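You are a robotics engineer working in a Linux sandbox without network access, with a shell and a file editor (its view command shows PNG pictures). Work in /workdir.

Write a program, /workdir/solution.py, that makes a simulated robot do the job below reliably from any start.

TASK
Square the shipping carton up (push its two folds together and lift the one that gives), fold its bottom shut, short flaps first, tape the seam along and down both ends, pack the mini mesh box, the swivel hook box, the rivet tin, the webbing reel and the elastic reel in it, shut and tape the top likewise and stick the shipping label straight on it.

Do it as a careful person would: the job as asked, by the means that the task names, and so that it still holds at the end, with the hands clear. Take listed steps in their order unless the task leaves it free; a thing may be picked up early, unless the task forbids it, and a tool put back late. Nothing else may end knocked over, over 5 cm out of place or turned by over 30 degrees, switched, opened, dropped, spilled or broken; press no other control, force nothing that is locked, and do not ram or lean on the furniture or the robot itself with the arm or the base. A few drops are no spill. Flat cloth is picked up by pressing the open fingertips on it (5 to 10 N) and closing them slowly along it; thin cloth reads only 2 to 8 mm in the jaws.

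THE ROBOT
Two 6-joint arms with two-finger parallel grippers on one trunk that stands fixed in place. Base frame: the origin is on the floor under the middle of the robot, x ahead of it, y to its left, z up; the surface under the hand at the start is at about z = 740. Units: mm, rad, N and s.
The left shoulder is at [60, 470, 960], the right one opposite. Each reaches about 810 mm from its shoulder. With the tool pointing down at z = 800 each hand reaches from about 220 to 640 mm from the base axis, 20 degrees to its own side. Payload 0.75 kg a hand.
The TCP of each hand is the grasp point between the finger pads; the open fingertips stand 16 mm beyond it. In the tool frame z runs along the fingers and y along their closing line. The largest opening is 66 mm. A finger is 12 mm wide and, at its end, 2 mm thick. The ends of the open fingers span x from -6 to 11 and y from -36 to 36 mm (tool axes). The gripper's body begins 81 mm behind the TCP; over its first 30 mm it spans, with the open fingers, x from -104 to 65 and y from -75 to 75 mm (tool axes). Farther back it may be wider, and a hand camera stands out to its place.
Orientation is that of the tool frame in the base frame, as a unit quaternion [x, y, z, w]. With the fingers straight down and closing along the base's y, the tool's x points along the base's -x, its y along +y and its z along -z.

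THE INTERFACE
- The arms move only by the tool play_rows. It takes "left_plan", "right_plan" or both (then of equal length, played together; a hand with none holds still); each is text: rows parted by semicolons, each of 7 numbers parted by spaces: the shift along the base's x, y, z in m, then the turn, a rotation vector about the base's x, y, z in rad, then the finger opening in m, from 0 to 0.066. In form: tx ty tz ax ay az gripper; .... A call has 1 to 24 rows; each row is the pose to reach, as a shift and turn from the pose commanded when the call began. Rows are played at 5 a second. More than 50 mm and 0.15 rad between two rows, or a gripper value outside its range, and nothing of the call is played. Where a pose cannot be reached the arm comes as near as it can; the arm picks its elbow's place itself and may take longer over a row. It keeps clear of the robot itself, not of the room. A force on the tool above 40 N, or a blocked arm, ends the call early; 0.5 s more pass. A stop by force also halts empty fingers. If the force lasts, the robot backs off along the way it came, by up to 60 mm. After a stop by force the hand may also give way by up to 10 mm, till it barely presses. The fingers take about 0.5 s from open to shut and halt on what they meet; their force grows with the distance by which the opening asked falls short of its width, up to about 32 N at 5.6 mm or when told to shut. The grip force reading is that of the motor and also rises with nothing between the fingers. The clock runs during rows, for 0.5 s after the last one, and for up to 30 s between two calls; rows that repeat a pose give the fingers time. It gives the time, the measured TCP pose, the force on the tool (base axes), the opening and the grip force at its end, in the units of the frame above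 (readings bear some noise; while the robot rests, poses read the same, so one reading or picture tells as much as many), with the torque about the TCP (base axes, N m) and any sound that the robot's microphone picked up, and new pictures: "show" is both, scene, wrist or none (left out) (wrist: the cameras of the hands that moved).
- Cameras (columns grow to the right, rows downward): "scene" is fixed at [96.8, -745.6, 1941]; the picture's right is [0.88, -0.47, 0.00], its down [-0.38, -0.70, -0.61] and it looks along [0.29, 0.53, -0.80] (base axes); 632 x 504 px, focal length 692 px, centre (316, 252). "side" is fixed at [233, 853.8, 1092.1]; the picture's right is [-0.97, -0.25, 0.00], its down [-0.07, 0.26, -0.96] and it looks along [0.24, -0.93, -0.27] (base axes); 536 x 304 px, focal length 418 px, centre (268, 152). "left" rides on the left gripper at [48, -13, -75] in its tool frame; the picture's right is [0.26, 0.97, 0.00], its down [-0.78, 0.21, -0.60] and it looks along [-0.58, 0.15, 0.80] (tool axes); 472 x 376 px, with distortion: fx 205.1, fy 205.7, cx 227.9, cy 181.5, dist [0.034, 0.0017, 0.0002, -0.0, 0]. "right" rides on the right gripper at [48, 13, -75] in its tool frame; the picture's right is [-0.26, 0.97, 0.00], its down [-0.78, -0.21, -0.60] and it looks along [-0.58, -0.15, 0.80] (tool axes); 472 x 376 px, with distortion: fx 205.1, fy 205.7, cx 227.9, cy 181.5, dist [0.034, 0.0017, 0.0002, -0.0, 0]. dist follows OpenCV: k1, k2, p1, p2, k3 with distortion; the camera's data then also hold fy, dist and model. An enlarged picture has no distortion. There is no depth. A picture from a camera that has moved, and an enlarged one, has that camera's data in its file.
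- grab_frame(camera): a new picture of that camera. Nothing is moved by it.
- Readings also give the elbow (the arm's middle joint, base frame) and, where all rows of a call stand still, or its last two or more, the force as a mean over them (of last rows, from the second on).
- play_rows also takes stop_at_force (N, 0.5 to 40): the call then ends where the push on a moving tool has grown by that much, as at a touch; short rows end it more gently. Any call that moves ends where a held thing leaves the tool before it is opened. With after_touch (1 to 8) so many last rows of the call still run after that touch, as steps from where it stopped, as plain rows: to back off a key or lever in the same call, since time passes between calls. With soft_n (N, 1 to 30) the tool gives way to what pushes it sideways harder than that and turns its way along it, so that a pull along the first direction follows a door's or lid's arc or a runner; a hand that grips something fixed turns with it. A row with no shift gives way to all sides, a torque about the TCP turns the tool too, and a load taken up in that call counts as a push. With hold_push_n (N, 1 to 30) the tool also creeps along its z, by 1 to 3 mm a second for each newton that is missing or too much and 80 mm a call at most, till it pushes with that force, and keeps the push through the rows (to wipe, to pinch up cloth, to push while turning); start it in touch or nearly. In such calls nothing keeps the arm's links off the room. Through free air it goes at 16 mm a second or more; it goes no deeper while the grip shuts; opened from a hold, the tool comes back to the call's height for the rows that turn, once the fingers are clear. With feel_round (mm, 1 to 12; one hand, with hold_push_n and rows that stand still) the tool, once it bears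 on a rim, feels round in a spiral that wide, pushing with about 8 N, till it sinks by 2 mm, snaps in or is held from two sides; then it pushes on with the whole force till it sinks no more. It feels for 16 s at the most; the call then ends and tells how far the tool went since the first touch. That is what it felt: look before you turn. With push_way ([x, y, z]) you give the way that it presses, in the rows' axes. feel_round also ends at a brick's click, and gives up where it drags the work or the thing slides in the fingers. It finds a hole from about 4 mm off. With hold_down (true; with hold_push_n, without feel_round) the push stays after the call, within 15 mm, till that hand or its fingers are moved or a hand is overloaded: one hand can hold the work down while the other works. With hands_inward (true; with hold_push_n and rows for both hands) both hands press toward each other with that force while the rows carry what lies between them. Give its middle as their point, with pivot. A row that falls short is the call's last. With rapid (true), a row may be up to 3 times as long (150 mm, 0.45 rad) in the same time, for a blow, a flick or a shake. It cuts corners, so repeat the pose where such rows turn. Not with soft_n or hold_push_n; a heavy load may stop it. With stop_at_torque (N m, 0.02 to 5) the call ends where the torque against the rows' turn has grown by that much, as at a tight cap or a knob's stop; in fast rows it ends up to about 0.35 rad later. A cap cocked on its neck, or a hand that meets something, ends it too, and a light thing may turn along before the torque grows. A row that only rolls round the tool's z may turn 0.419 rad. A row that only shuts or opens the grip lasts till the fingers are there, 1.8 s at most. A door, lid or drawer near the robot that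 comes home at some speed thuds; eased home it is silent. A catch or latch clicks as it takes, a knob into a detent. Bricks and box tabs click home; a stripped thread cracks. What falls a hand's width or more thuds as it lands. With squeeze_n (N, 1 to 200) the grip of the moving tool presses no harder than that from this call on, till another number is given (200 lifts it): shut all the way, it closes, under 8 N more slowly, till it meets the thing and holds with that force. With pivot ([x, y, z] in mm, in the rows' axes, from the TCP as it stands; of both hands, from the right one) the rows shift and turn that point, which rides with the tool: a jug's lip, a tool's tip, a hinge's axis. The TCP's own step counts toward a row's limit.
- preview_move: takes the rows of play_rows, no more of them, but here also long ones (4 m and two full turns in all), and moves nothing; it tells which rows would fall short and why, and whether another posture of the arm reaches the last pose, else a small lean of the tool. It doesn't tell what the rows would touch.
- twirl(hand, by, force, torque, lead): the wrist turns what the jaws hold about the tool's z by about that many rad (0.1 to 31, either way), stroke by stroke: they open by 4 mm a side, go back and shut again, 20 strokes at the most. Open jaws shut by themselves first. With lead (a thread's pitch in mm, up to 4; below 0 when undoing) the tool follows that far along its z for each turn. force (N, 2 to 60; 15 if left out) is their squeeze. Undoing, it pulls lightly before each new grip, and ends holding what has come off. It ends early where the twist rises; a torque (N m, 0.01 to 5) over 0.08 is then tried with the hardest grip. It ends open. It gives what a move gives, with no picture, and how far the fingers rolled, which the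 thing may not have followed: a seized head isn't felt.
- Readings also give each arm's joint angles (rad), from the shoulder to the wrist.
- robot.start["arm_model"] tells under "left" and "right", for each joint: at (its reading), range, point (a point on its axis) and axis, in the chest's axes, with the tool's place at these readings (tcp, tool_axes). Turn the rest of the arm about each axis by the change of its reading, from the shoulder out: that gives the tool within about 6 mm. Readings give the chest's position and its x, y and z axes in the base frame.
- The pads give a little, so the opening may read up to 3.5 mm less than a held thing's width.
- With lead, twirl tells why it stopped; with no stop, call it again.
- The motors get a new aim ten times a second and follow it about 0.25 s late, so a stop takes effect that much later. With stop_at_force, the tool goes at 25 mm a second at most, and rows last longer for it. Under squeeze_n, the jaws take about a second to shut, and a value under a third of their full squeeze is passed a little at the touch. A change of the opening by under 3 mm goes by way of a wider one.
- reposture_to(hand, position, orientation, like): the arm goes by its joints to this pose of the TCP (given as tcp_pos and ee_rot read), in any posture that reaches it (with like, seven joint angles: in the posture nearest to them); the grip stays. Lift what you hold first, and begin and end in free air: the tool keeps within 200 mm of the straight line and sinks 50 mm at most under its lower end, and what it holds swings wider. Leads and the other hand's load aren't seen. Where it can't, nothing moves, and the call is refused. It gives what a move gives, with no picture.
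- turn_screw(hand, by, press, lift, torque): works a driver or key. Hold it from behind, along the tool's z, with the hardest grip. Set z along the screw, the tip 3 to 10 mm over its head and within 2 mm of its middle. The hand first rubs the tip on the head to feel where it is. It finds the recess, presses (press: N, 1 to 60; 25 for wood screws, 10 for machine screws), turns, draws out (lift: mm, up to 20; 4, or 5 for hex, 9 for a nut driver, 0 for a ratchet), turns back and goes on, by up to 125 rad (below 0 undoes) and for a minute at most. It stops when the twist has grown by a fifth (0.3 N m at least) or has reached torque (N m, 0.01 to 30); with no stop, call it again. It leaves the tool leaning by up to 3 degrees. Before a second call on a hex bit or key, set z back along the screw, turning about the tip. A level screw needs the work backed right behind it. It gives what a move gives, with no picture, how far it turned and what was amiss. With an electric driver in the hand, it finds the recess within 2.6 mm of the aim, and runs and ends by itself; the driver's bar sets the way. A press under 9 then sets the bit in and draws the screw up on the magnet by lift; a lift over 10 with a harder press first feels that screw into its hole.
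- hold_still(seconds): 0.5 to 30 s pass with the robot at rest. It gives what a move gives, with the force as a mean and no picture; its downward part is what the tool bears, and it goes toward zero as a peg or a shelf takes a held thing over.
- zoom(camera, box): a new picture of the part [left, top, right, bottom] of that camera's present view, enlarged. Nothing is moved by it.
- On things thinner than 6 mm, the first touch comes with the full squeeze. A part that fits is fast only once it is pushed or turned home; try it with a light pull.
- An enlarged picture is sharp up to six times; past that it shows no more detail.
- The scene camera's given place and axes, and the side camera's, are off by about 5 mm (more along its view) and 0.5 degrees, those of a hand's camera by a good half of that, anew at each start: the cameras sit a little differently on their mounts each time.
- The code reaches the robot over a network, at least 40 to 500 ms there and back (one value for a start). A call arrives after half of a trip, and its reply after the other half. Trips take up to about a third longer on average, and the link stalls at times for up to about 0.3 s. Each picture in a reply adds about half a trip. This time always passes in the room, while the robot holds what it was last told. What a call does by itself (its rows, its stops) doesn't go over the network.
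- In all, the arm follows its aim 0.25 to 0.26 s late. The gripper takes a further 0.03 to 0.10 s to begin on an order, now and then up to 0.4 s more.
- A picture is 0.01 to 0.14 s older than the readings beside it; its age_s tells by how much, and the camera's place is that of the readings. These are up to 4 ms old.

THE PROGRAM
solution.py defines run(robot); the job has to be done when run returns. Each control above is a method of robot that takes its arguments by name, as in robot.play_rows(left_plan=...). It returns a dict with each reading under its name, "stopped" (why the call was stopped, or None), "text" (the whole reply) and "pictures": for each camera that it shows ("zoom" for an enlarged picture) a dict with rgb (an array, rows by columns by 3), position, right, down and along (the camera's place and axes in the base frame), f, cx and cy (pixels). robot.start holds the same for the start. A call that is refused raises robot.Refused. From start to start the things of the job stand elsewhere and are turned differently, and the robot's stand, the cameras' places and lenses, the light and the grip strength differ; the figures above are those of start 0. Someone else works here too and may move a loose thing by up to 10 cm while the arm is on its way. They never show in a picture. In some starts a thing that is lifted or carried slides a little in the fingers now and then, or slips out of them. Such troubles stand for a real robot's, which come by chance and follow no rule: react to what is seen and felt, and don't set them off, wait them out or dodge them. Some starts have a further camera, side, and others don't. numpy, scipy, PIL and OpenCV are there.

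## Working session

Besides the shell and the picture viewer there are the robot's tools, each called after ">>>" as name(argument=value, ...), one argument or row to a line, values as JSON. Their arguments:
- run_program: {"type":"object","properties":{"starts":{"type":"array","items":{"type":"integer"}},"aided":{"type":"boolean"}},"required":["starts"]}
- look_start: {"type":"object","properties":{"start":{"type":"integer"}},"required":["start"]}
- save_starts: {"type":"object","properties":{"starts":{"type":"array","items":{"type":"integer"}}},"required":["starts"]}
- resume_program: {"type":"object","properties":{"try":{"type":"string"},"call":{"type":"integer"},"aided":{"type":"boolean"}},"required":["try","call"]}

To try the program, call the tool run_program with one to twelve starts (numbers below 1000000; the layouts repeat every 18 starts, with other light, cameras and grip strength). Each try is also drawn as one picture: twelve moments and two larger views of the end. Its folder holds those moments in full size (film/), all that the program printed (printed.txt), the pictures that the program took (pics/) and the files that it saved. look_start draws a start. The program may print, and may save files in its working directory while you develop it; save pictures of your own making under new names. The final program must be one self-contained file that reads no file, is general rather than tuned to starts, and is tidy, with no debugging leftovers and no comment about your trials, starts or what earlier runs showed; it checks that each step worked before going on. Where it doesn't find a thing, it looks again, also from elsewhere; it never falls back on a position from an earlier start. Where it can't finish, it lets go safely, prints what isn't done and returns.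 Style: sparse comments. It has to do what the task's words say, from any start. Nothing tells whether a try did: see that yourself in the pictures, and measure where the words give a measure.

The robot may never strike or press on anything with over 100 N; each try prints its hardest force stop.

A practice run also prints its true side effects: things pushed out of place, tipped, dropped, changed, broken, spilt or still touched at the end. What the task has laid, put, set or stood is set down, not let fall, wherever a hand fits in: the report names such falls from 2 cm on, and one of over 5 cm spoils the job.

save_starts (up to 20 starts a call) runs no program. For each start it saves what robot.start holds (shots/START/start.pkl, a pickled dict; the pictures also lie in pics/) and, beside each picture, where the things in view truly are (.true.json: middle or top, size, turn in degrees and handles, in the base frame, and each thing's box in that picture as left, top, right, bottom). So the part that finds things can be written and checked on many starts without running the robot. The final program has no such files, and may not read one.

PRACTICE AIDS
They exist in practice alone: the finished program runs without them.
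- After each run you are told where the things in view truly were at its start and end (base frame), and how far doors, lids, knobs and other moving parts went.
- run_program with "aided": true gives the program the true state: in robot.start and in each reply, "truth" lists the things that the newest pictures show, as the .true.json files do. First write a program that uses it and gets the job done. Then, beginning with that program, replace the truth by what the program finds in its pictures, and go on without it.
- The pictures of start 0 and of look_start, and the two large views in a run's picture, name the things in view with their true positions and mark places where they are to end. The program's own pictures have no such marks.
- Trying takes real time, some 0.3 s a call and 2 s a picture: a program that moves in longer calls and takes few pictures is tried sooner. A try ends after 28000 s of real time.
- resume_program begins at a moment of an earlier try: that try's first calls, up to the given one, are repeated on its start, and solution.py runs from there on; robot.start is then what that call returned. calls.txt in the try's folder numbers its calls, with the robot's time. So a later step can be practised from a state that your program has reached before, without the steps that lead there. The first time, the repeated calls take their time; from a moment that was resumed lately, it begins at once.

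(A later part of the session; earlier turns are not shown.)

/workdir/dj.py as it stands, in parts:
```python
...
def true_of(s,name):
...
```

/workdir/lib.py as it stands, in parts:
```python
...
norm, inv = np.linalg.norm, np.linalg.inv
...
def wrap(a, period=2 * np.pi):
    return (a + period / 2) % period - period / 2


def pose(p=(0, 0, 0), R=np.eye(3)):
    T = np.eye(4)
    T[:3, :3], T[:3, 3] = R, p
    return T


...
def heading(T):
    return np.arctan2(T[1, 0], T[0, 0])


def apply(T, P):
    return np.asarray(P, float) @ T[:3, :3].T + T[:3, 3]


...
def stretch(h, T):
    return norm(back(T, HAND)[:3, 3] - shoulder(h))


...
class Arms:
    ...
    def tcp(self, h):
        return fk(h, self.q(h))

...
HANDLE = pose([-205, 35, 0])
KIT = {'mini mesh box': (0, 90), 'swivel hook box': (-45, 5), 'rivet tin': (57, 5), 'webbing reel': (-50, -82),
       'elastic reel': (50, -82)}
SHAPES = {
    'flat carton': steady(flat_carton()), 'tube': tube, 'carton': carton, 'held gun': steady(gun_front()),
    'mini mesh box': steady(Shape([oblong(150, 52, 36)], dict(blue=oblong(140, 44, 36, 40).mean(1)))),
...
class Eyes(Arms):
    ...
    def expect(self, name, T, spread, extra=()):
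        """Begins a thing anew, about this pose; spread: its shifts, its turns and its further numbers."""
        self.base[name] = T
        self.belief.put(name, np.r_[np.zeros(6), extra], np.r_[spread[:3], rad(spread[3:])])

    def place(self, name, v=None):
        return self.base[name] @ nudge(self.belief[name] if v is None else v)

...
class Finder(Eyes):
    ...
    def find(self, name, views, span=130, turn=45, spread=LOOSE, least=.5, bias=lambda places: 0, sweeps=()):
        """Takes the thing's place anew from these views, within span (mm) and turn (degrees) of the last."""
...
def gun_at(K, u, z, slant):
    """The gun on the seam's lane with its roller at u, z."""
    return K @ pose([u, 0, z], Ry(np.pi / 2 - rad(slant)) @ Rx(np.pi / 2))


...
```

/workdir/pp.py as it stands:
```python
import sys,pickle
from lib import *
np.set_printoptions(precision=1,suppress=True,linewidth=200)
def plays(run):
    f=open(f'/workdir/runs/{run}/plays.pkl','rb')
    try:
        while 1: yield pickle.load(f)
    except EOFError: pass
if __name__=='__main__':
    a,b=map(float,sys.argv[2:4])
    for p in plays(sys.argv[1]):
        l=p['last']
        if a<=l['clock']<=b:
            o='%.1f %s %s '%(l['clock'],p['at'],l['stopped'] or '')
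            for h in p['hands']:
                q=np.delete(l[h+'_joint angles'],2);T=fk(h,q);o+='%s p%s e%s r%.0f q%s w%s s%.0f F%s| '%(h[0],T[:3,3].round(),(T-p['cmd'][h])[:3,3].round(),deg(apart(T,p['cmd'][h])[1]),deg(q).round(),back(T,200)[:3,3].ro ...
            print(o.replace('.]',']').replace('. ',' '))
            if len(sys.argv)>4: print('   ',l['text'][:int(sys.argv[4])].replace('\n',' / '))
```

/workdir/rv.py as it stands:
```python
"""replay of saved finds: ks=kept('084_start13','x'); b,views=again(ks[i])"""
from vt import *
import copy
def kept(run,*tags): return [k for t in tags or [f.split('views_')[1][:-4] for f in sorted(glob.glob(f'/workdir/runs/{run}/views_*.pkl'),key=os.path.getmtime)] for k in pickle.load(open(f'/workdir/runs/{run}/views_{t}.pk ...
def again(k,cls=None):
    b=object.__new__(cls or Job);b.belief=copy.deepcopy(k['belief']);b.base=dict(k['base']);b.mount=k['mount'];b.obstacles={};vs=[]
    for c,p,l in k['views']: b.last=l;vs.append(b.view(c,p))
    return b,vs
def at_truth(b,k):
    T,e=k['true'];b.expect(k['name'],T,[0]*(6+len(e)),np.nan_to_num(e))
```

View /workdir/v/a.png

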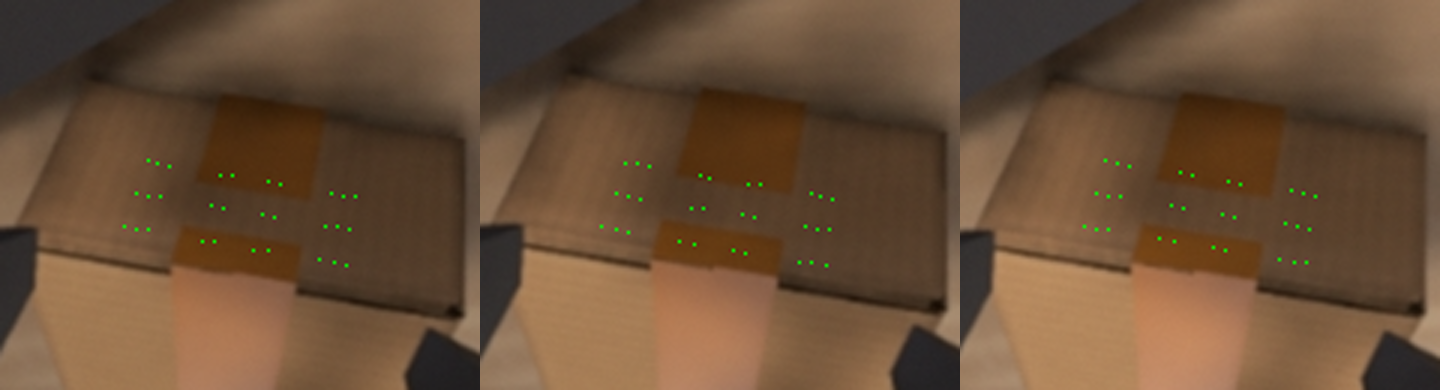

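```bash
cd /workdir && for s in 2 4 5 6 9 10; do echo == $s; grep -E "roll \(-1[34]|tape near|MARK 7 " runs/092_start$s/log.txt | sed -E 's/\. / /g; s/\.\]/]/g; s/\[ +/[/g; s/ +/ /g' | cut -c1-90 | grep -v "(-147" | if [ $s = 5 ]; then tail -7; else cat; fi; done
```

```text
== 2
 roll (-144, -6, 48) true [-143 2 -2] slant 47 H [-209 31 3] a40 g21.6
 roll (-136, -6, 48, 4) true [-136 -5 -15] slant 46 H [-211 32 3] a39 g22.8
 roll (-136, -6, 48, 6) true [-135 -5 -14] slant 46 H [-211 31 3] a39 g23.2
 roll (-136, -52, 48, 6) true [-137 -6 -60] slant 46 H [-210 31 4] a38 g23.6
 roll (-136, -36, 26, 3) true [-144 -7 -38] slant 22 H [-210 32 3] a38 g23.6
 tape near 999 far 999 top 999999987643 009999875433 322223344553 000000003334 [True, True
MARK 7 t 588.5 real 536 cpu 26 C[311 -77 876] y-33 t90 W=88 
 roll (-144, -6, 48) true [-144 4 -1] slant 48 H [-202 32 3] a36 g21.5
 roll (-136, -6, 48, 4) true [-127 1 10] slant 51 H [-203 32 2] a35 g21.8
 roll (-136, -6, 48, 6) true [-95 5 16] slant 54 H [-203 31 3] a36 g21.8
 roll (-136, -6, 48, 8) true [-88 4 21] slant 57 H [-203 32 3] a36 g21.8
 roll (-136, -6, 48, 10) true [-84 2 25] slant 59 H [-203 31 3] a36 g21.8
 roll (-136, -6, 48, 12) true [-79 3 31] slant 61 H [-203 32 3] a36 g21.8
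 roll (-136, -6, 48, 14) true [-77 2 35] slant 62 H [-203 32 3] a35 g21.8
 roll (-136, -52, 48, 14) true [-67 5 16] slant 68 H [-202 31 3] a36 g21.6
 roll (-136, -36, 26, 3) true [-60 4 15] slant 42 H [-201 34 2] a33 g22.8
 tape near 909 far 999 top 999999986543 009999764333 332233334443 000000004333 [False, Tru
 roll (-144, -6, 48) true [-138 2 0] slant 49 H [-199 32 2] a39 g21.6
 roll (-136, -6, 48, 4) true [-89 -2 18] slant 56 H [-199 32 1] a38 g21.6
 roll (-136, -6, 48, 6) true [-85 -2 23] slant 58 H [-200 31 2] a38 g21.6
 roll (-136, -6, 48, 8) true [-83 -1 27] slant 59 H [-199 32 2] a38 g21.6
 roll (-136, -6, 48, 10) true [-77 -1 33] slant 61 H [-200 31 2] a39 g21.6
 roll (-136, -6, 48, 12) true [-74 -2 38] slant 63 H [-199 32 2] a38 g21.6
 roll (-136, -6, 48, 14) true [-70 -2 42] slant 65 H [-199 31 2] a38 g21.6
 roll (-136, -52, 48, 14) true [-65 3 17] slant 69 H [-199 31 2] a39 g21.6
 roll (-136, -36, 26, 3) true [-55 3 16] slant 43 H [-199 33 1] a37 g22.6
 tape near 907 far 999 top 999999986544 009998765433 322233334442 000000004334 [False, Tru
 roll (-144, -6, 48) true [-144 6 1] slant 49 H [-199 32 4] a41 g21.8
 roll (-136, -6, 48, 4) true [-89 6 19] slant 56 H [-199 32 3] a41 g21.8
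 roll (-136, -6, 48, 6) true [-90 5 22] slant 57 H [-198 31 4] a41 g21.8
 roll (-136, -6, 48, 8) true [-84 7 27] slant 59 H [-200 32 4] a41 g21.8
 roll (-136, -6, 48, 10) true [-82 5 32] slant 61 H [-199 32 3] a41 g21.8
 roll (-136, -6, 48, 12) true [-77 6 38] slant 63 H [-199 31 4] a41 g21.8
 roll (-136, -6, 48, 14) true [-75 9 44] slant 65 H [-198 31 4] a42 g21.8
 roll (-136, -52, 48, 14) true [-69 9 16] slant 68 H [-198 31 4] a41 g21.8
 roll (-136, -36, 26, 3) true [-61 10 16] slant 42 H [-198 33 3] a40 g22.5
 tape near 909 far 999 top 999999986544 009998865433 322233334443 000000003333 [False, Tru
== 4
 roll (-144, -6, 48) true [-140 1 -11] slant 48 H [-206 34 -0] a37 g21.7
 roll (-136, -6, 48, 4) true [-134 -2 -13] slant 45 H [-206 31 -1] a36 g23.2
 roll (-136, -52, 48, 4) true [-136 -5 -60] slant 44 H [-205 31 0] a35 g23.9
 roll (-136, -36, 26, 3) true [-144 -5 -38] slant 21 H [-205 30 -1] a35 g24.0
 tape near 999 far 999 top 999999875421 009999875321 234567789996 000000066556 [True, True
MARK 7 t 791.5 real 668 cpu 27 C[311 -76 876] y-35 t90 W=88 
 roll (-144, -6, 48) true [-142 -2 -10] slant 47 H [-205 32 -2] a37 g21.7
 roll (-136, -6, 48, 4) true [-135 -3 -12] slant 46 H [-206 31 -1] a36 g22.9
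 roll (-136, -6, 48, 6) true [-137 -2 -12] slant 45 H [-207 31 -1] a36 g23.7
 roll (-136, -52, 48, 6) true [-136 -6 -55] slant 46 H [-207 33 -2] a35 g24.2
 roll (-136, -36, 26, 3) true [-146 -5 -39] slant 21 H [-205 30 -2] a35 g24.2
 tape near 999 far 999 top 999999865321 009998764211 234567788996 000000007666 [True, True
== 5
 tape near 990 far 999 top 999999997643 009998875422 223566778885 000000077666 [False, Tru
MARK 7 t 1073.2 real 1073 cpu 39 C[307 -76 876] y-34 t90 W=88 
 roll (-144, -6, 48) true [-135 -13 -8] slant 46 H [-200 25 -10] a46 g21.6
 roll (-136, -6, 48, 4) true [-137 -9 -18] slant 41 H [-201 25 -9] a44 g24.5
 roll (-136, -52, 48, 4) true [-138 -10 -55] slant 43 H [-200 26 -9] a42 g24.8
 roll (-136, -36, 26, 3) true [-149 -6 -40] slant 20 H [-200 27 -10] a42 g24.8
 tape near 998 far 999 top 999999987543 099998765322 123456667772 000000777656 [True, True
== 6
 roll (-144, -6, 48) true [-143 -0 -6] slant 49 H [-210 33 -1] a37 g22.0
 roll (-136, -6, 48, 4) true [-135 -3 -8] slant 47 H [-211 32 -0] a36 g22.4
 roll (-136, -6, 48, 6) true [-134 -2 -7] slant 47 H [-211 32 -0] a36 g22.8
 roll (-136, -6, 48, 8) true [-135 -2 -7] slant 47 H [-211 32 -1] a36 g23.5
 roll (-136, -52, 48, 8) true [-134 -7 -51] slant 48 H [-212 32 -0] a35 g23.5
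 roll (-136, -36, 26, 3) true [-145 -7 -39] slant 21 H [-210 30 -0] a36 g23.5
 tape near 999 far 999 top 999999864212 009999976422 333566777771 000000005455 [True, True
MARK 7 t 536.0 real 482 cpu 26 C[322 -83 876] y-31 t90 W=88 
 roll (-144, -6, 48) true [-143 -0 -8] slant 48 H [-211 33 -2] a39 g21.5
 roll (-136, -6, 48, 4) true [-136 -1 -8] slant 47 H [-212 31 -1] a40 g22.2
 roll (-136, -6, 48, 6) true [-137 -1 -10] slant 47 H [-211 31 -2] a39 g23.2
 roll (-136, -52, 48, 6) true [-135 -3 -52] slant 48 H [-212 31 -1] a39 g23.3
 roll (-136, -36, 26, 3) true [-144 -4 -42] slant 23 H [-211 30 -2] a39 g23.4
 tape near 999 far 999 top 999998753222 009999875432 223455666774 000000006555 [True, True
== 9
 roll (-144, -6, 48) true [-144 -2 -6] slant 47 H [-206 36 -2] a44 g21.6
 roll (-136, -6, 48, 4) true [-136 -4 -16] slant 46 H [-208 34 -2] a43 g23.3
 roll (-136, -52, 48, 4) true [-137 -4 -64] slant 46 H [-208 33 -2] a43 g23.5
 roll (-136, -36, 26, 3) true [-145 -6 -39] slant 22 H [-207 34 -2] a42 g23.5
 tape near 999 far 999 top 999999987543 009999876533 222344555663 000000022223 [True, True
MARK 7 t 687.0 real 574 cpu 26 C[315 -78 876] y-33 t90 W=88 
 roll (-144, -6, 48) true [-149 2 -11] slant 47 H [-202 35 -3] a43 g21.9
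 roll (-136, -6, 48, 4) true [-136 3 -10] slant 47 H [-204 33 -4] a44 g22.4
 roll (-136, -6, 48, 6) true [-135 3 -9] slant 47 H [-203 34 -3] a44 g23.3
 roll (-136, -52, 48, 6) true [-135 1 -54] slant 48 H [-204 33 -3] a43 g23.4
 roll (-136, -36, 26, 3) true [-143 -0 -41] slant 23 H [-203 33 -4] a43 g23.4
 tape near 999 far 999 top 999999876533 009999876443 222344445553 000000044333 [True, True
== 10
 roll (-144, -6, 48) true [-144 4 -2] slant 49 H [-207 29 -2] a37 g21.7
 roll (-136, -6, 48, 4) true [-137 -1 -6] slant 49 H [-208 29 -2] a36 g22.3
 roll (-136, -6, 48, 6) true [-137 -2 -7] slant 48 H [-207 30 -2] a36 g23.1
 roll (-136, -52, 48, 6) true [-137 -5 -56] slant 48 H [-208 29 -2] a35 g23.4
 roll (-136, -36, 26, 3) true [-144 -4 -40] slant 23 H [-205 28 -3] a36 g23.2
 tape near 999 far 999 top 999999986532 009998753222 222345666762 000000066666 [True, True
MARK 7 t 614.7 real 545 cpu 26 C[315 -79 876] y-34 t90 W=88 
 roll (-144, -6, 48) true [-144 4 -6] slant 47 H [-208 28 -2] a36 g21.9
 roll (-136, -6, 48, 4) true [-136 1 -11] slant 47 H [-211 28 -3] a36 g22.1
 roll (-136, -6, 48, 6) true [-135 2 -10] slant 46 H [-210 28 -3] a36 g23.3
 roll (-136, -52, 48, 6) true [-134 -1 -53] slant 46 H [-210 29 -3] a35 g23.2
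 roll (-136, -36, 26, 3) true [-144 -0 -39] slant 21 H [-208 27 -4] a36 g23.3
 tape near 999 far 999 top 999999986532 009998753222 222344555664 000000787766 [True, True
```

```bash
cd /workdir && python3 pp.py 092_start4 170 215 | cut -c1-260; grep -h -E "^1[6-9][0-9]\.|^2[0-9][0-9]\." runs/092_start4/trace.txt | cut -c1-150 | head -50
```

```text
174.5 follow:461  l p[393 211 850] e[-4  0 -2] r1 q[ 29  18 112  27  43 -79] w[ 392  284 1036] s388 F[ 6 -3 -2]| 
176.5 follow:461  r p[ 392 -235  849] e[-1  1 -3] r1 q[ 27  16 114  25  42 -79] w[ 388 -301 1038] s377 F[ 5  4 -3]| 
177.8 approach:984  l p[398 210 848] e[-1 -1  3] r1 q[ 29  19 111  27  43 -79] w[ 395  282 1035] s392 F[-5  1  1]| r p[ 394 -235  851] e[-2 -0  0] r0 q[ 27  16 114  25  43 -80] w[ 389 -301 1040] s378 F[-2 -2 -0]| 
181.4 open_up:1195  l p[396 213 810] e[ 2 -3  8] r0 q[ 29  23 112  30  38 -83] w[396 283 997] s387 F[ 2 -1  2]| r p[ 392 -235  809] e[ 3 -0  5] r1 q[ 27  21 116  28  36 -83] w[ 388 -300  998] s372 F[1 0 3]| 
183.0 open_up:1196  l p[398 214 771] e[ 3 -2  7] r1 q[ 29  29 113  34  32 -89] w[396 284 959] s384 F[2 0 3]| r p[ 391 -234  772] e[2 1 7] r1 q[ 28  27 116  32  31 -88] w[ 388 -299  961] s370 F[0 0 3]| 
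184.2 open_up:1196  r p[ 394 -234  771] e[-1 -0  3] r0 q[ 28  27 116  32  31 -89] w[ 388 -298  960] s371 F[-4 -2  3]| 
186.5 open_up:1196 stopped in row 4 (left hand): the force on the tool passed its limit at 41 N (the readings are from after the stop); the commanded pose is now the measured one l p[399 213 759] e[0 0 0] r0 q[ 29  31 112  37  31 -92] w[397 285 946] s385 F[-1 
187.9 open_up:1212  l p[399 213 759] e[ 6 -3 16] r2 q[ 29  31 113  37  31 -91] w[396 285 946] s384 F[-7  7 30]| r p[ 394 -234  759] e[1 1 2] r0 q[ 28  29 116  34  29 -91] w[ 389 -299  948] s371 F[1 1 2]| 
189.2 open_up:1213  r p[ 394 -234  759] e[3 1 4] r1 q[ 28  29 116  34  29 -91] w[ 389 -299  948] s371 F[-2 -1  4]| 
190.3 open_up:1213  r p[ 393 -234  759] e[3 1 5] r1 q[ 28  29 116  33  30 -89] w[ 389 -297  949] s372 F[-1  0  5]| 
192.6 open_up:1214 stopped in row 5 (right hand): the force on the tool passed its limit at 47 N (the readings are from after the stop); the commanded pose is now the measured one r p[ 395 -231  759] e[0 0 0] r0 q[ 28  30 114  30  32 -83] w[ 396 -291  950] s38
194.7 open_up:1215  l p[396 209 759] e[15 26 -2] r3 q[ 30  31 113  37  31 -91] w[394 280 946] s384 F[-4 16  8]| r p[ 396 -218  759] e[ 14 -37  -4] r3 q[ 29  30 114  34  29 -89] w[ 390 -284  948] s378 F[ -4 -23   9]| 
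196.9 open_up:1216  l p[396 208 760] e[10 15  1] r2 q[ 30  31 112  37  31 -91] w[394 280 946] s385 F[-0  9  7]| r p[ 398 -216  793] e[ 10 -32 -13] r3 q[ 30  25 113  29  34 -83] w[ 391 -282  982] s381 F[ -0 -12  -4]| 
199.5 open_up:1217  l p[397 213 759] e[14  9 13] r2 q[  26   31  116   55   31 -111] w[395 309 934] s372 F[-7 14 26]| r p[ 419 -202  869] e[ 34 -54 -12] r6 q[ 27  18 109  34  41 -81] w[ 405 -292 1047] s398 F[  1 -24   4]| 
202.9 open_up:1220  l p[398 212 759] e[10 -1 16] r2 q[  26   31  116   56   31 -112] w[394 308 934] s372 F[-2  4 20]| r p[ 390 -220  763] e[ 2 -1  8] r1 q[ 29  29 116  35  29 -90] w[ 384 -287  951] s372 F[-2 -2 12]| 
204.2 open_up:1221  l p[397 208 759] e[-5 -3 -2] r1 q[ 30  31 112  37  30 -91] w[394 279 946] s385 F[-4 -0  2]| r p[ 392 -240  759] e[-2  1 -3] r1 q[ 27  28 117  36  29 -93] w[ 386 -305  948] s366 F[ 5  4 -2]| 
205.8 open_up:1222  l p[399 212 845] e[ -1   1 -11] r1 q[ 29  19 110  26  43 -79] w[ 397  281 1032] s393 F[-0  0 -4]| r p[ 391 -236  850] e[-4 -4 -6] r0 q[ 27  16 115  25  42 -80] w[ 386 -302 1039] s376 F[-0 -0 -3]| 
207.0 follow:461  l p[398 213 850] e[ 1 -1 -2] r0 q[ 29  18 111  27  43 -79] w[ 395  284 1036] s391 F[ 4 -4 -3]| 
208.2 follow:461  r p[ 392 -234  848] e[-1 -2  2] r0 q[ 28  16 114  25  43 -79] w[ 389 -299 1038] s378 F[-4 -2  0]| 
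210.0 approach:984  l p[396 213 849] e[-1  0  3] r0 q[ 29  18 111  27  43 -79] w[ 395  284 1036] s390 F[-2  0  1]| r p[ 394 -232  851] e[0 0 2] r0 q[ 28  16 113  25  43 -79] w[ 390 -298 1040] s381 F[-5 -2  0]| 
213.6 open_up:1195  l p[397 217 808] e[ 1 -2  6] r1 q[ 28  24 112  31  38 -85] w[397 288 995] s385 F[ 1 -1  2]| r p[ 388 -231  806] e[2 1 3] r1 q[ 28  22 116  28  36 -82] w[ 384 -294  996] s371 F[1 1 2]| 
160.6 drag_carton:1169 l p[390 122 761] e[-1  2  3] r1 F[ 0 -0  2] g0 | r p[ 391 -172  757] e[-3 -2 -1] r0 F[1 0 1] g0 | 
163.3 drag_carton:1170 l p[388 124 753] e[0 0 0] r0 F[-1 -1  4] g0 | r p[ 390 -173  751] e[0 0 0] r0 F[2 2 4] g0 | 
165.0 drag_carton:1171 l p[388 133 753] e[ 3 -1  0] r1 F[ 4 -3  1] g0 | r p[ 392 -162  752] e[ 7 -7  1] r1 F[-4 -8  8] g0 | 
166.8 drag_carton:1172 l p[392 130 861] e[ 4 -4 -1] r0 F[ 0  0 -3] g0 | r p[ 388 -153  865] e[-4  9  3] r1 F[-0  1 -4] g0 | 
168.6 drag_carton:1173 l p[392 130 863] e[0 0 0] r0 F[ 0  0 -4] g66 | r p[ 388 -152  866] e[0 0 0] r0 F[ 1  2 -2] g66 | 
177.8 approach:984 l p[394 206 831] e[ 0 -0 -1] r0 F[-5  1  1] g66 | r p[ 390 -234  833] e[ 1 -0  2] r1 F[-2 -2 -0] g66 | 
181.4 open_up:1195 l p[392 208 793] e[-1 -0  1] r1 F[ 2 -1  2] g0 | r p[ 388 -233  791] e[-1 -1 -1] r0 F[1 0 3] g0 | 
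183.0 open_up:1196 l p[394 208 754] e[-0  1  1] r0 F[2 0 3] g0 | r p[ 387 -231  754] e[-2  0  1] r0 F[0 0 3] g0 | 
184.2 open_up:1196 r p[ 389 -232  753] e[ 0 -0 -1] r1 F[-4 -2  3] g0 | 
186.5 open_up:1196 l p[395 207 742] e[ 1 -0  8] r1 F[-1  1  5] g1 | r p[ 388 -231  741] e[-0  0  7] r0 F[-1 -1  4] g0 | 
187.9 open_up:1212 l p[395 207 742] e[ 1 -0  7] r1 F[-7  7 30] g0 | r p[ 390 -231  741] e[1 0 0] r0 F[1 1 2] g0 | 
189.2 open_up:1213 r p[ 390 -231  741] e[1 0 0] r0 F[-2 -1  4] g0 | 
190.3 open_up:1213 r p[ 389 -232  741] e[0 0 0] r0 F[-1  0  5] g0 | 
192.6 open_up:1214 r p[ 390 -229  741] e[  2 -23   1] r4 F[-1 -2  8] g0 | 
194.7 open_up:1215 l p[392 203 742] e[-4 -4 -0] r0 F[-4 16  8] g0 | r p[ 391 -215  741] e[ 2 -4  0] r1 F[ -4 -23   9] g0 | 
196.9 open_up:1216 l p[392 203 743] e[-3 -4 -0] r0 F[-0  9  7] g0 | r p[ 394 -214  775] e[ 5 -7 -0] r1 F[ -0 -12  -4] g0 | 
199.5 open_up:1217 l p[392 204 743] e[-2 -3  7] r1 F[-7 14 26] g0 | r p[ 415 -198  851] e[ 25 -36  -3] r4 F[  1 -24   4] g0 | 
202.9 open_up:1220 l p[393 203 743] e[-1 -5  8] r1 F[-2  4 20] g0 | r p[ 385 -218  745] e[-4  4  4] r1 F[-2 -2 12] g0 | 
204.2 open_up:1221 l p[393 202 742] e[-1 -6  5] r1 F[-4 -0  2] g0 | r p[ 387 -236  741] e[-2  0  1] r1 F[ 5  4 -2] g0 | 
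205.8 open_up:1222 l p[395 207 828] e[ 1 -1 -4] r1 F[-0  0 -4] g0 | r p[ 388 -234  832] e[-1 -2  1] r0 F[-0 -0 -3] g0 | 
210.0 approach:984 l p[392 209 832] e[-2  1  0] r0 F[-2  0  1] g66 | r p[ 390 -230  833] e[1 1 2] r0 F[-5 -2  0] g66 | 
213.6 open_up:1195 l p[393 212 791] e[-2  1 -1] r1 F[ 1 -1  2] g0 | r p[ 384 -229  788] e[-2 -0 -3] r0 F[1 1 2] g0 | 
215.2 open_up:1196 l p[396 212 755] e[1 1 1] r0 F[ 1 -0  3] g0 | r p[ 385 -230  752] e[-1 -1 -2] r0 F[-2 -1  3] g0 | 
216.3 open_up:1196 l p[395 212 753] e[ 0  1 -0] r0 F[-2  0  1] g0 | r p[ 388 -228  755] e[2 1 1] r1 F[ 5  2 -4] g0 | 
217.5 open_up:1196 r p[ 385 -230  753] e[-1 -1 -0] r1 F[ 2 -1 -3] g0 | 
219.4 open_up:1196 l p[394 211 741] e[-1  0  7] r1 F[-11  12  23] g0 | r p[ 387 -228  741] e[1 0 7] r1 F[-10  -9  22] g0 | 
220.8 open_up:1212 l p[394 210 742] e[-1 -0  1] r1 F[ 1 -0 -1] g0 | r p[ 387 -228  746] e[1 0 0] r1 F[ 4  3 -5] g0 | 
222.0 open_up:1213 r p[ 386 -229  747] e[-1 -1  1] r0 F[-2 -2 -1] g0 | 
223.2 open_up:1213 r p[ 386 -228  747] e[-0  1  1] r0 F[-4 -1  2] g0 | 
224.4 open_up:1213 r p[ 386 -228  746] e[0 1 1] r0 F[-3 -1  3] g0 | 
226.3 open_up:1214 r p[ 390 -208  745] e[ 3 -6 -1] r1 F[-6 -6  2] g0 | 
228.6 open_up:1215 l p[394 211 743] e[-1  0  1] r0 F[ 0 16 -0] g0 | r p[ 387 -207  745] e[ 1  1 -1] r0 F[  6 -12  -5] g0 | 
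230.8 open_up:1216 l p[395 211 743] e[-0 -0  1] r0 F[ 2 10 -2] g0 | r p[ 391 -204  781] e[ 4  0 -0] r0 F[  1 -10  -3] g0 | 
233.4 open_up:1217 l p[393 210 743] e[-2 -0  1] r0 F[-0  9  9] g0 | r p[ 393 -158  863] e[5 1 2] r1 F[ 1 -6  1] g0 | 
237.3 open_up:1224 l p[381  80 743] e[1 1 1] r1 F[ 0 12 13] g0 | r p[ 380 -284  865] e[0 5 5] r1 F[ 3 -7  2] g0 | 
240.8 open_up:1225 l p[380  75 745] e[-0 -3  1] r1 F[2 5 7] g0 | r p[ 380 -165  912] e[ 0 10  3] r1 F[-1 -2  8] g0 | 
242.6 open_up:1230 l p[378  78 744] e[-2 -0 -3] r0 F[ 1 -1 -3] g0 | r p[ 380 -157  911] e[1 7 2] r1 F[-4 -5 16] g0 | 
244.9 open_up:1231 l p[381 247 892] e[ 1 -3  1] r1 F[ 0  0 -4] g0 | 
248.9 open_up:1232 r p[397 -33 854] e[16 -4 18] r2 F[ -9 -15  28] g0 | 
263.9 open_up:1235 r p[ 383 -189  947] e[ 3  0 -2] r0 F[5 2 0] g0 | 
265.2 open_up:1237 r p[ 382 -248  990] e[2 2 2] r0 F[6 4 0] g0 | 
288.8 stand:1266 l p[398 140 848] e[2 2 0] r0 F[-3  1  3] g66 | r p[ 395 -155  852] e[-2 -1  1] r0 F[-2 -1  2] g0 | C[402 -14 742] y-90 t0 W=93 
290.7 stand:1267 l p[396 137 848] e[-1 -1 -0] r0 F[ 2 -0  0] g66 | r p[ 395 -154  849] e[-2 -1 -2] r0 F[-4 -1  2] g0 | C[402 -14 742] y-90 t0 W=93 
292.8 stand:1267 r p[ 394 -153  848] e[-3  0 -3] r1 F[ 1 -0 -5] g0 | C[402 -14 742] y-90 t0 W=93 
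294.7 stand:1267 r p[ 398 -152  854] e[1 1 3] r1 F[ 1  0 -4] g0 | C[402 -14 742] y-90 t0 W=93 
296.8 stand:1268 l p[398 120 845] e[-0 -0 -3] r0 F[-2  2  2] g66 | r p[ 397 -137  848] e[ 0 -1 -0] r0 F[-4 -3  2] g0 | C[402 -14 742] y-90 t0 W=93 
```

```bash
cd /workdir && cat > t2.py <<'E'
from rv import *
rows=[]
for s in (2,4,5,6,9,10):
    ims=[];o=''
    ks=[k for k in kept('092_start%d'%s,10) if k['name']=='stub']
    for k,name in zip(ks,PACKING):
        b,(v,)=again(k);K=b.place('carton');ims.append(cv2.resize(v.rgb[:300,60:420],None,fx=.85,fy=.85,interpolation=cv2.INTER_AREA))
        t=k['T'][name];o+=' %s y%.0f t%.0f'%((apply(inv(K),t['centre'])+[0,0,841]).round(),wrap(t['yaw']-deg(heading(K)),180)*('box' in name),t.get('tilt',0))
    print(s,o);rows.append(np.hstack(ims))
cv2.imwrite('v/a.png',np.vstack(rows[:4])[...,::-1])
E
python3 t2.py
```

```text
2  [-86. -13. 760.] y-85 t0 [ 86. -14. 759.] y0 t0 [  1.  -5. 762.] y-89 t0 [  1. -31. 795.] y-0 t0 [  3.  30. 801.] y0 t0
4  [-82. -14. 760.] y-86 t0 [ 83. -12. 759.] y-0 t0 [ -0.   2. 762.] y-90 t0 [  4. -31. 795.] y0 t0 [  4.  33. 801.] y-0 t0
5  [-85. -11. 760.] y-86 t0 [ 85.  -9. 759.] y0 t0 [  2.  -1. 762.] y-90 t0 [  6. -31. 795.] y0 t0 [ -3.  34. 801.] y0 t0
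6  [-80. -14. 760.] y-85 t0 [ 86. -10. 759.] y0 t0 [  8.  -2. 762.] y89 t0 [  3. -33. 795.] y0 t0 [  3.  28. 801.] y0 t0
9  [-84. -12. 760.] y-84 t0 [ 83. -13. 759.] y0 t0 [ -0.  -2. 762.] y-90 t0 [  0. -33. 795.] y-0 t0 [  3.  29. 801.] y0 t0
10  [-79. -12. 760.] y-85 t0 [ 86. -11. 759.] y-0 t0 [  5.  -2. 762.] y90 t0 [  4. -31. 795.] y0 t0 [  6.  28. 801.] y0 t0
```

View /workdir/v/a.png

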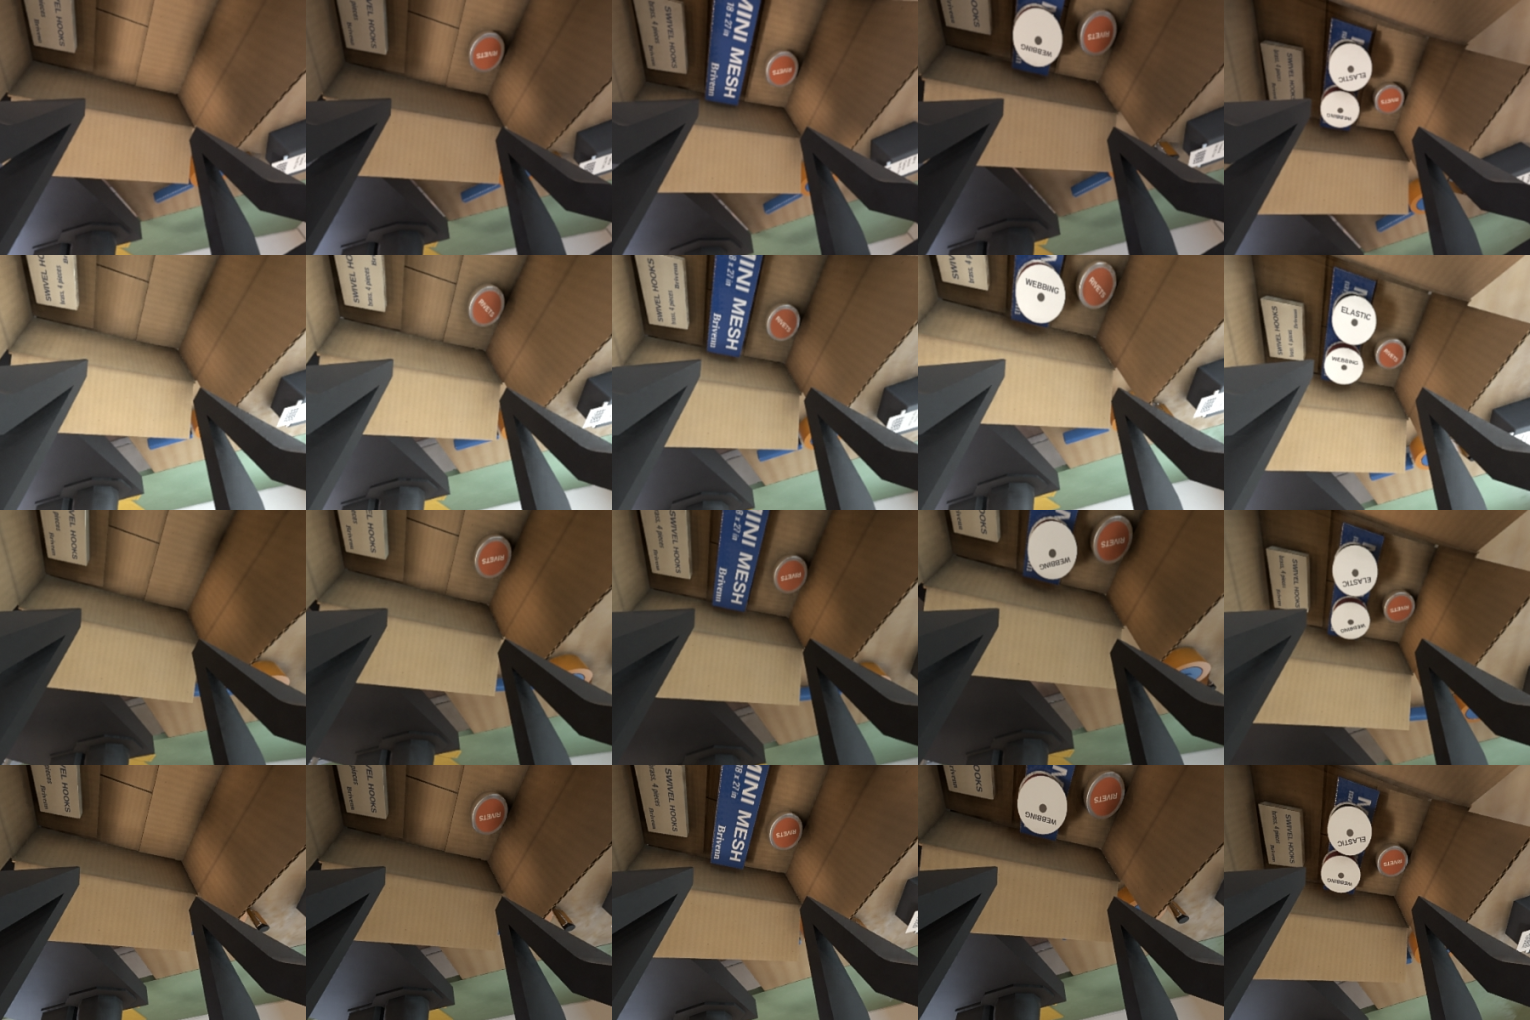

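```bash
cd /workdir && grep -rhi "held thing\|leaves\|has left\|slip" runs/*/log.txt runs/*/calls.txt runs/*/printed.txt 2>/dev/null | cut -c1-220 | sed -E 's/[0-9]+/N/g' | sort | uniq -c | sort -rn | head -8; cat > t3.py <<'E'
from rv import *
END={'swivel hook box':-83,'rivet tin':85}
class J(Job):
    def fit(s,*a,**k):
        r=super().fit(*a,**k);s.share=np.median(list(r.values()));return r
for s in (2,4,5,6,9,10):
    ks=[k for k in kept('092_start%d'%s,10) if k['name']=='stub'];o=''
    for i,name in enumerate(PACKING):
        for k in ([ks[i],ks[4]] if i<4 else [ks[4]])+([ks[i-1]] if i else []):
            b,(v,)=again(k,J);K=b.place('carton');w,h,d,t,u,vv,fl=PACKING[name];b.share=0
            b.expect(name,K@pose([END.get(name,0),vv,fl-841],Rz(np.pi/2)),LOOSE)
            ok=b.find(name,[v],span=25,turn=20*('box' in name),spread=[30,30,1.5,0,0,10*('box' in name)])
            o+=' %s%.2f/%.0f'%('+' if ok else '-',b.share,norm((b.place(name)[:2,3]-ks[4]['T'][name]['centre'][:2])))
        o+=' |'
    print(s,o)
ims=[]
for s in (2,4,5,6,9,10):
    for k in kept('092_start%d'%s,14):
        if k['name']=='stub':
            b,(v,)=again(k);sk=[]
            ims.append(v.rgb);print(s,k['T']['label'] if 'label' in k['T'] else None)
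cv2.imwrite('v/a.png',np.vstack([np.hstack(ims[:3]),np.hstack(ims[3:6])])[...,::-1])
E
python3 t3.py | cut -c1-250
```

```text
      1 STOP stopped in row N (right hand): the held thing left the tool; the commanded pose is now the measured one
      1 STOP N.N stopped in row N (right hand): the held thing left the tool; the commanded pose is now the measured one
      1 STOP N.N stopped in row N (right hand): the held thing left the tool; the commanded pose is now the measured (array([N., -N., N.]), [N.N, N.N, N.N, N.N, N.N, N.N])
      1 STOP N.N stopped in row N (left hand): the held thing left the tool; the commanded pose is now the measured o (array([N., N., N.]), [N.N, N.N, N.N, N.N, N.N, -N.N])
      1 STOP N.N stopped in row N (left hand): the held thing left the tool; the commanded pose is now the measured o (array([N., N., N.]), [-N.N, N.N, N.N, N.N, N.N, -N.N])
2  +0.60/4 +0.83/4 | +0.72/3 +0.67/3 -0.28/4 | +0.89/1 +0.59/2 +0.75/32 | +0.89/1 +0.88/1 +0.50/8 | +0.89/1 -0.33/3 |
4  +0.82/1 +0.77/4 | +0.83/4 +0.67/4 -0.11/3 | +0.90/3 +0.62/3 -0.47/1 | +0.89/3 +0.89/3 +0.56/10 | +0.89/2 -0.22/5 |
5  +0.82/0 +0.83/3 | +0.67/1 +0.61/1 -0.28/1 | +0.90/0 -0.47/2 +0.82/7 | +0.89/1 +0.89/1 +0.61/8 | +0.89/1 -0.40/5 |
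6  +0.60/2 +0.83/5 | +0.78/4 +0.78/4 -0.33/1 | +0.90/4 -0.43/8 +0.76/9 | +0.89/3 +0.89/3 +0.50/2 | +0.89/3 -0.40/4 |
9  +0.60/3 +0.85/4 | +0.83/1 +0.67/1 -0.11/3 | +0.90/1 +0.67/1 +0.76/8 | +0.89/1 +0.89/1 +0.50/4 | +0.89/1 -0.30/4 |
10  +0.70/3 +0.75/5 | +0.67/6 +0.61/6 -0.11/1 | +0.90/5 -0.47/5 +0.73/35 | +0.89/4 +0.89/4 -0.44/4 | +0.89/5 -0.36/7 |
2 {'name': 'shipping label', 'centre': [320.0, -22.0, 935.0], 'size': [76.0, 114.0, 0.0], 'yaw': 57.0, 'tilt': 50, 'foot_top_z': [892.0, 978.0]}
4 {'name': 'shipping label', 'centre': [312.0, -25.0, 936.0], 'size': [76.0, 114.0, 0.0], 'yaw': 55.0, 'tilt': 50, 'foot_top_z': [893.0, 979.0]}
5 {'name': 'shipping label', 'centre': [296.0, -17.0, 939.0], 'size': [76.0, 114.0, 0.0], 'yaw': 53.0, 'tilt': 50, 'foot_top_z': [896.0, 981.0]}
6 {'name': 'shipping label', 'centre': [312.0, -19.0, 937.0], 'size': [76.0, 114.0, 0.0], 'yaw': 57.0, 'tilt': 50, 'foot_top_z': [895.0, 980.0]}
9 {'name': 'shipping label', 'centre': [298.0, -27.0, 935.0], 'size': [76.0, 114.0, 0.0], 'yaw': 57.0, 'tilt': 50, 'foot_top_z': [892.0, 977.0]}
10 {'name': 'shipping label', 'centre': [305.0, -25.0, 934.0], 'size': [76.0, 114.0, 0.0], 'yaw': 55.0, 'tilt': 50, 'foot_top_z': [891.0, 976.0]}
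```

View /workdir/v/a.png

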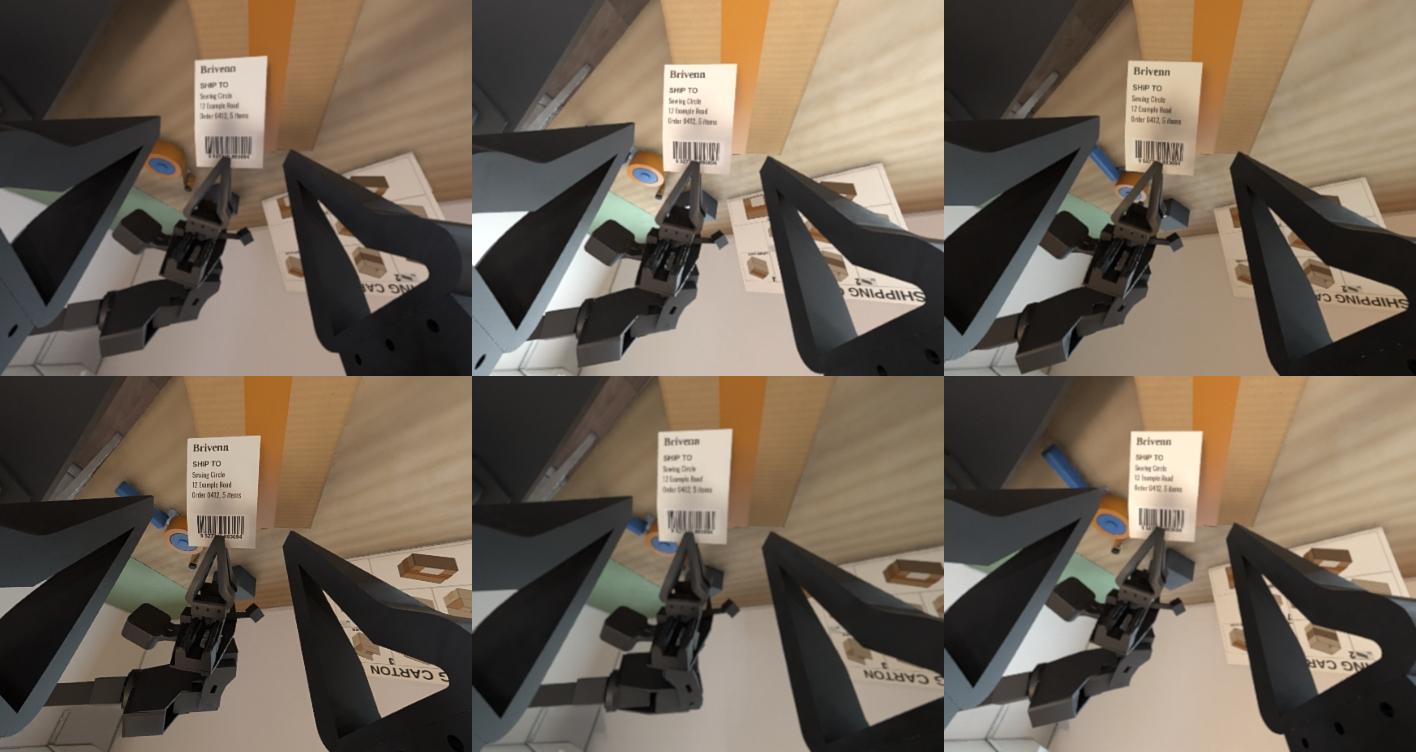

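```bash
cd /workdir && cat > t4.py <<'E'
import re,glob
from pp import *
from rv import kept,again
for s in (2,4,5,6,9,10):
    L=[l for l in open(f'runs/092_start{s}/log.txt') if l.startswith('   roll')]
    for tag in (7,13):
        ks=[k for k in kept(f'092_start{s}',tag) if k['name']=='roll']
        o=''
        for k in ks:
            st=k['stop']
            if st[0] in(-55,-90,-120,-147,-144):
                b,vs=again(dict(k,views=k['views'][:1]));K=b.place('carton');G=inv(K)@b.tcp('right')@inv(k['H'])
                import dj;b.T=k['T'];b.wall=90;Gt=inv(K)@dj.true_of(b,'held gun')[0]@inv(HANDLE)
                o+=' %d: b%s t%s'%(st[0],G[:3,3].round().astype(int),Gt[:3,3].round().astype(int))
                if st[0]==-144: print(s,tag,re.sub(r' +',' ',o).replace('[ ','['),'s%.0f'%stretch('right',gun_at(K,-140,-8,48)@k['H']));o=''
E
python3 t4.py
```

```text
2 7  -55: b[-45 -5 16] t[-46 -1 16] -90: b[-82 -4 16] t[-83 -3 16] -120: b[-116 -3 15] t[-115 -2 16] -147: b[-147 -2 16] t[-147 2 16] -144: b[-143 2 -3] t[-145 4 -2] s580
2 13  -55: b[-42 0 14] t[-44 0 15] -90: b[-76 0 14] t[-76 3 15] -120: b[-109 -1 12] t[-110 5 14] -147: b[-146 0 10] t[-147 5 13] -144: b[-140 1 -4] t[-143 7 -1] s532
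2 13  -55: b[-43 -6 12] t[-42 -3 15] -90: b[-80 -6 11] t[-81 -2 15] -120: b[-112 -5 9] t[-111 0 15] -147: b[-143 -2 16] t[-143 1 21] -144: b[-141 1 -6] t[-142 6 0] s536
2 13  -55: b[-43 -5 11] t[-42 -1 15] -90: b[-79 -4 10] t[-80 -2 15] -120: b[-113 -4 8] t[-111 1 16] -147: b[-146 -2 13] t[-146 4 20] -144: b[-142 0 -5] t[-144 6 1] s554
4 7  -55: b[-43 0 18] t[-43 0 16] -90: b[-79 -2 17] t[-77 0 16] -120: b[-113 -1 15] t[-106 2 17] -147: b[-148 0 12] t[-149 4 9] -144: b[-142 0 -7] t[-142 4 -11] s571
4 13  -55: b[-42 -2 16] t[-45 0 15] -90: b[-79 -1 16] t[-79 0 15] -120: b[-112 0 14] t[-107 2 15] -147: b[-148 0 12] t[-150 3 8] -144: b[-141 -1 -7] t[-142 2 -10] s548
5 7  -55: b[-49 -3 16] t[-47 -2 16] -90: b[-86 -3 14] t[-80 -2 16] -120: b[-113 -8 9] t[-102 -5 16] -147: b[-126 -18 8] t[-114 -15 16] -144: b[-118 -22 -2] t[-99 -22 16] s620
5 7  -55: b[-47 -2 16] t[-53 -2 16] -90: b[-84 -2 16] t[-84 0 17] -120: b[-116 -1 13] t[-113 1 16] -147: b[-151 0 13] t[-152 1 12] -144: b[-142 -1 -6] t[-145 1 -7] s536
5 7  -55: b[-47 -3 14] t[-46 -3 16] -90: b[-83 -2 13] t[-79 -2 16] -120: b[-116 -4 9] t[-104 0 16] -147: b[-122 -20 7] t[-113 -15 16] -144: b[-121 -19 0] t[-105 -17 17] s614
5 13  -55: b[-43 -2 13] t[-43 -4 15] -90: b[-78 -2 10] t[-75 -1 15] -120: b[-112 -3 5] t[-101 -1 15] -147: b[-137 -10 6] t[-136 -5 10] -144: b[-134 -18 -11] t[-135 -12 -8] s609
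6 7  -55: b[-41 -3 17] t[-43 -4 16] -90: b[-78 -2 16] t[-77 -2 16] -120: b[-112 -2 16] t[-109 -2 17] -147: b[-148 -1 11] t[-147 -1 11] -144: b[-143 0 -5] t[-142 1 -6] s555
6 13  -55: b[-42 -3 15] t[-44 -2 15] -90: b[-77 -2 15] t[-74 0 15] -120: b[-109 -1 13] t[-104 1 15] -147: b[-145 0 12] t[-143 0 11] -144: b[-142 0 -6] t[-141 1 -8] s559
9 7  -55: b[-41 -2 15] t[-41 -4 16] -90: b[-78 -2 14] t[-75 0 16] -120: b[-111 -2 11] t[-103 1 17] -147: b[-147 -2 9] t[-149 -1 8] -144: b[-141 -1 -3] t[-145 -1 -6] s588
9 13  -55: b[-44 -2 16] t[-46 -5 15] -90: b[-78 -2 15] t[-77 -1 15] -120: b[-112 -1 12] t[-106 1 15] -147: b[-147 -1 10] t[-151 2 7] -144: b[-141 0 -7] t[-146 1 -11] s570
10 7  -55: b[-39 -2 15] t[-39 -1 17] -90: b[-76 -2 14] t[-73 0 17] -120: b[-109 -1 13] t[-104 2 17] -147: b[-146 0 10] t[-146 3 12] -144: b[-144 0 -5] t[-141 4 -2] s575
10 13  -55: b[-44 -1 13] t[-47 1 15] -90: b[-79 2 14] t[-79 3 15] -120: b[-112 1 12] t[-110 4 16] -147: b[-149 1 10] t[-149 2 11] -144: b[-143 0 -6] t[-145 4 -6] s566
```

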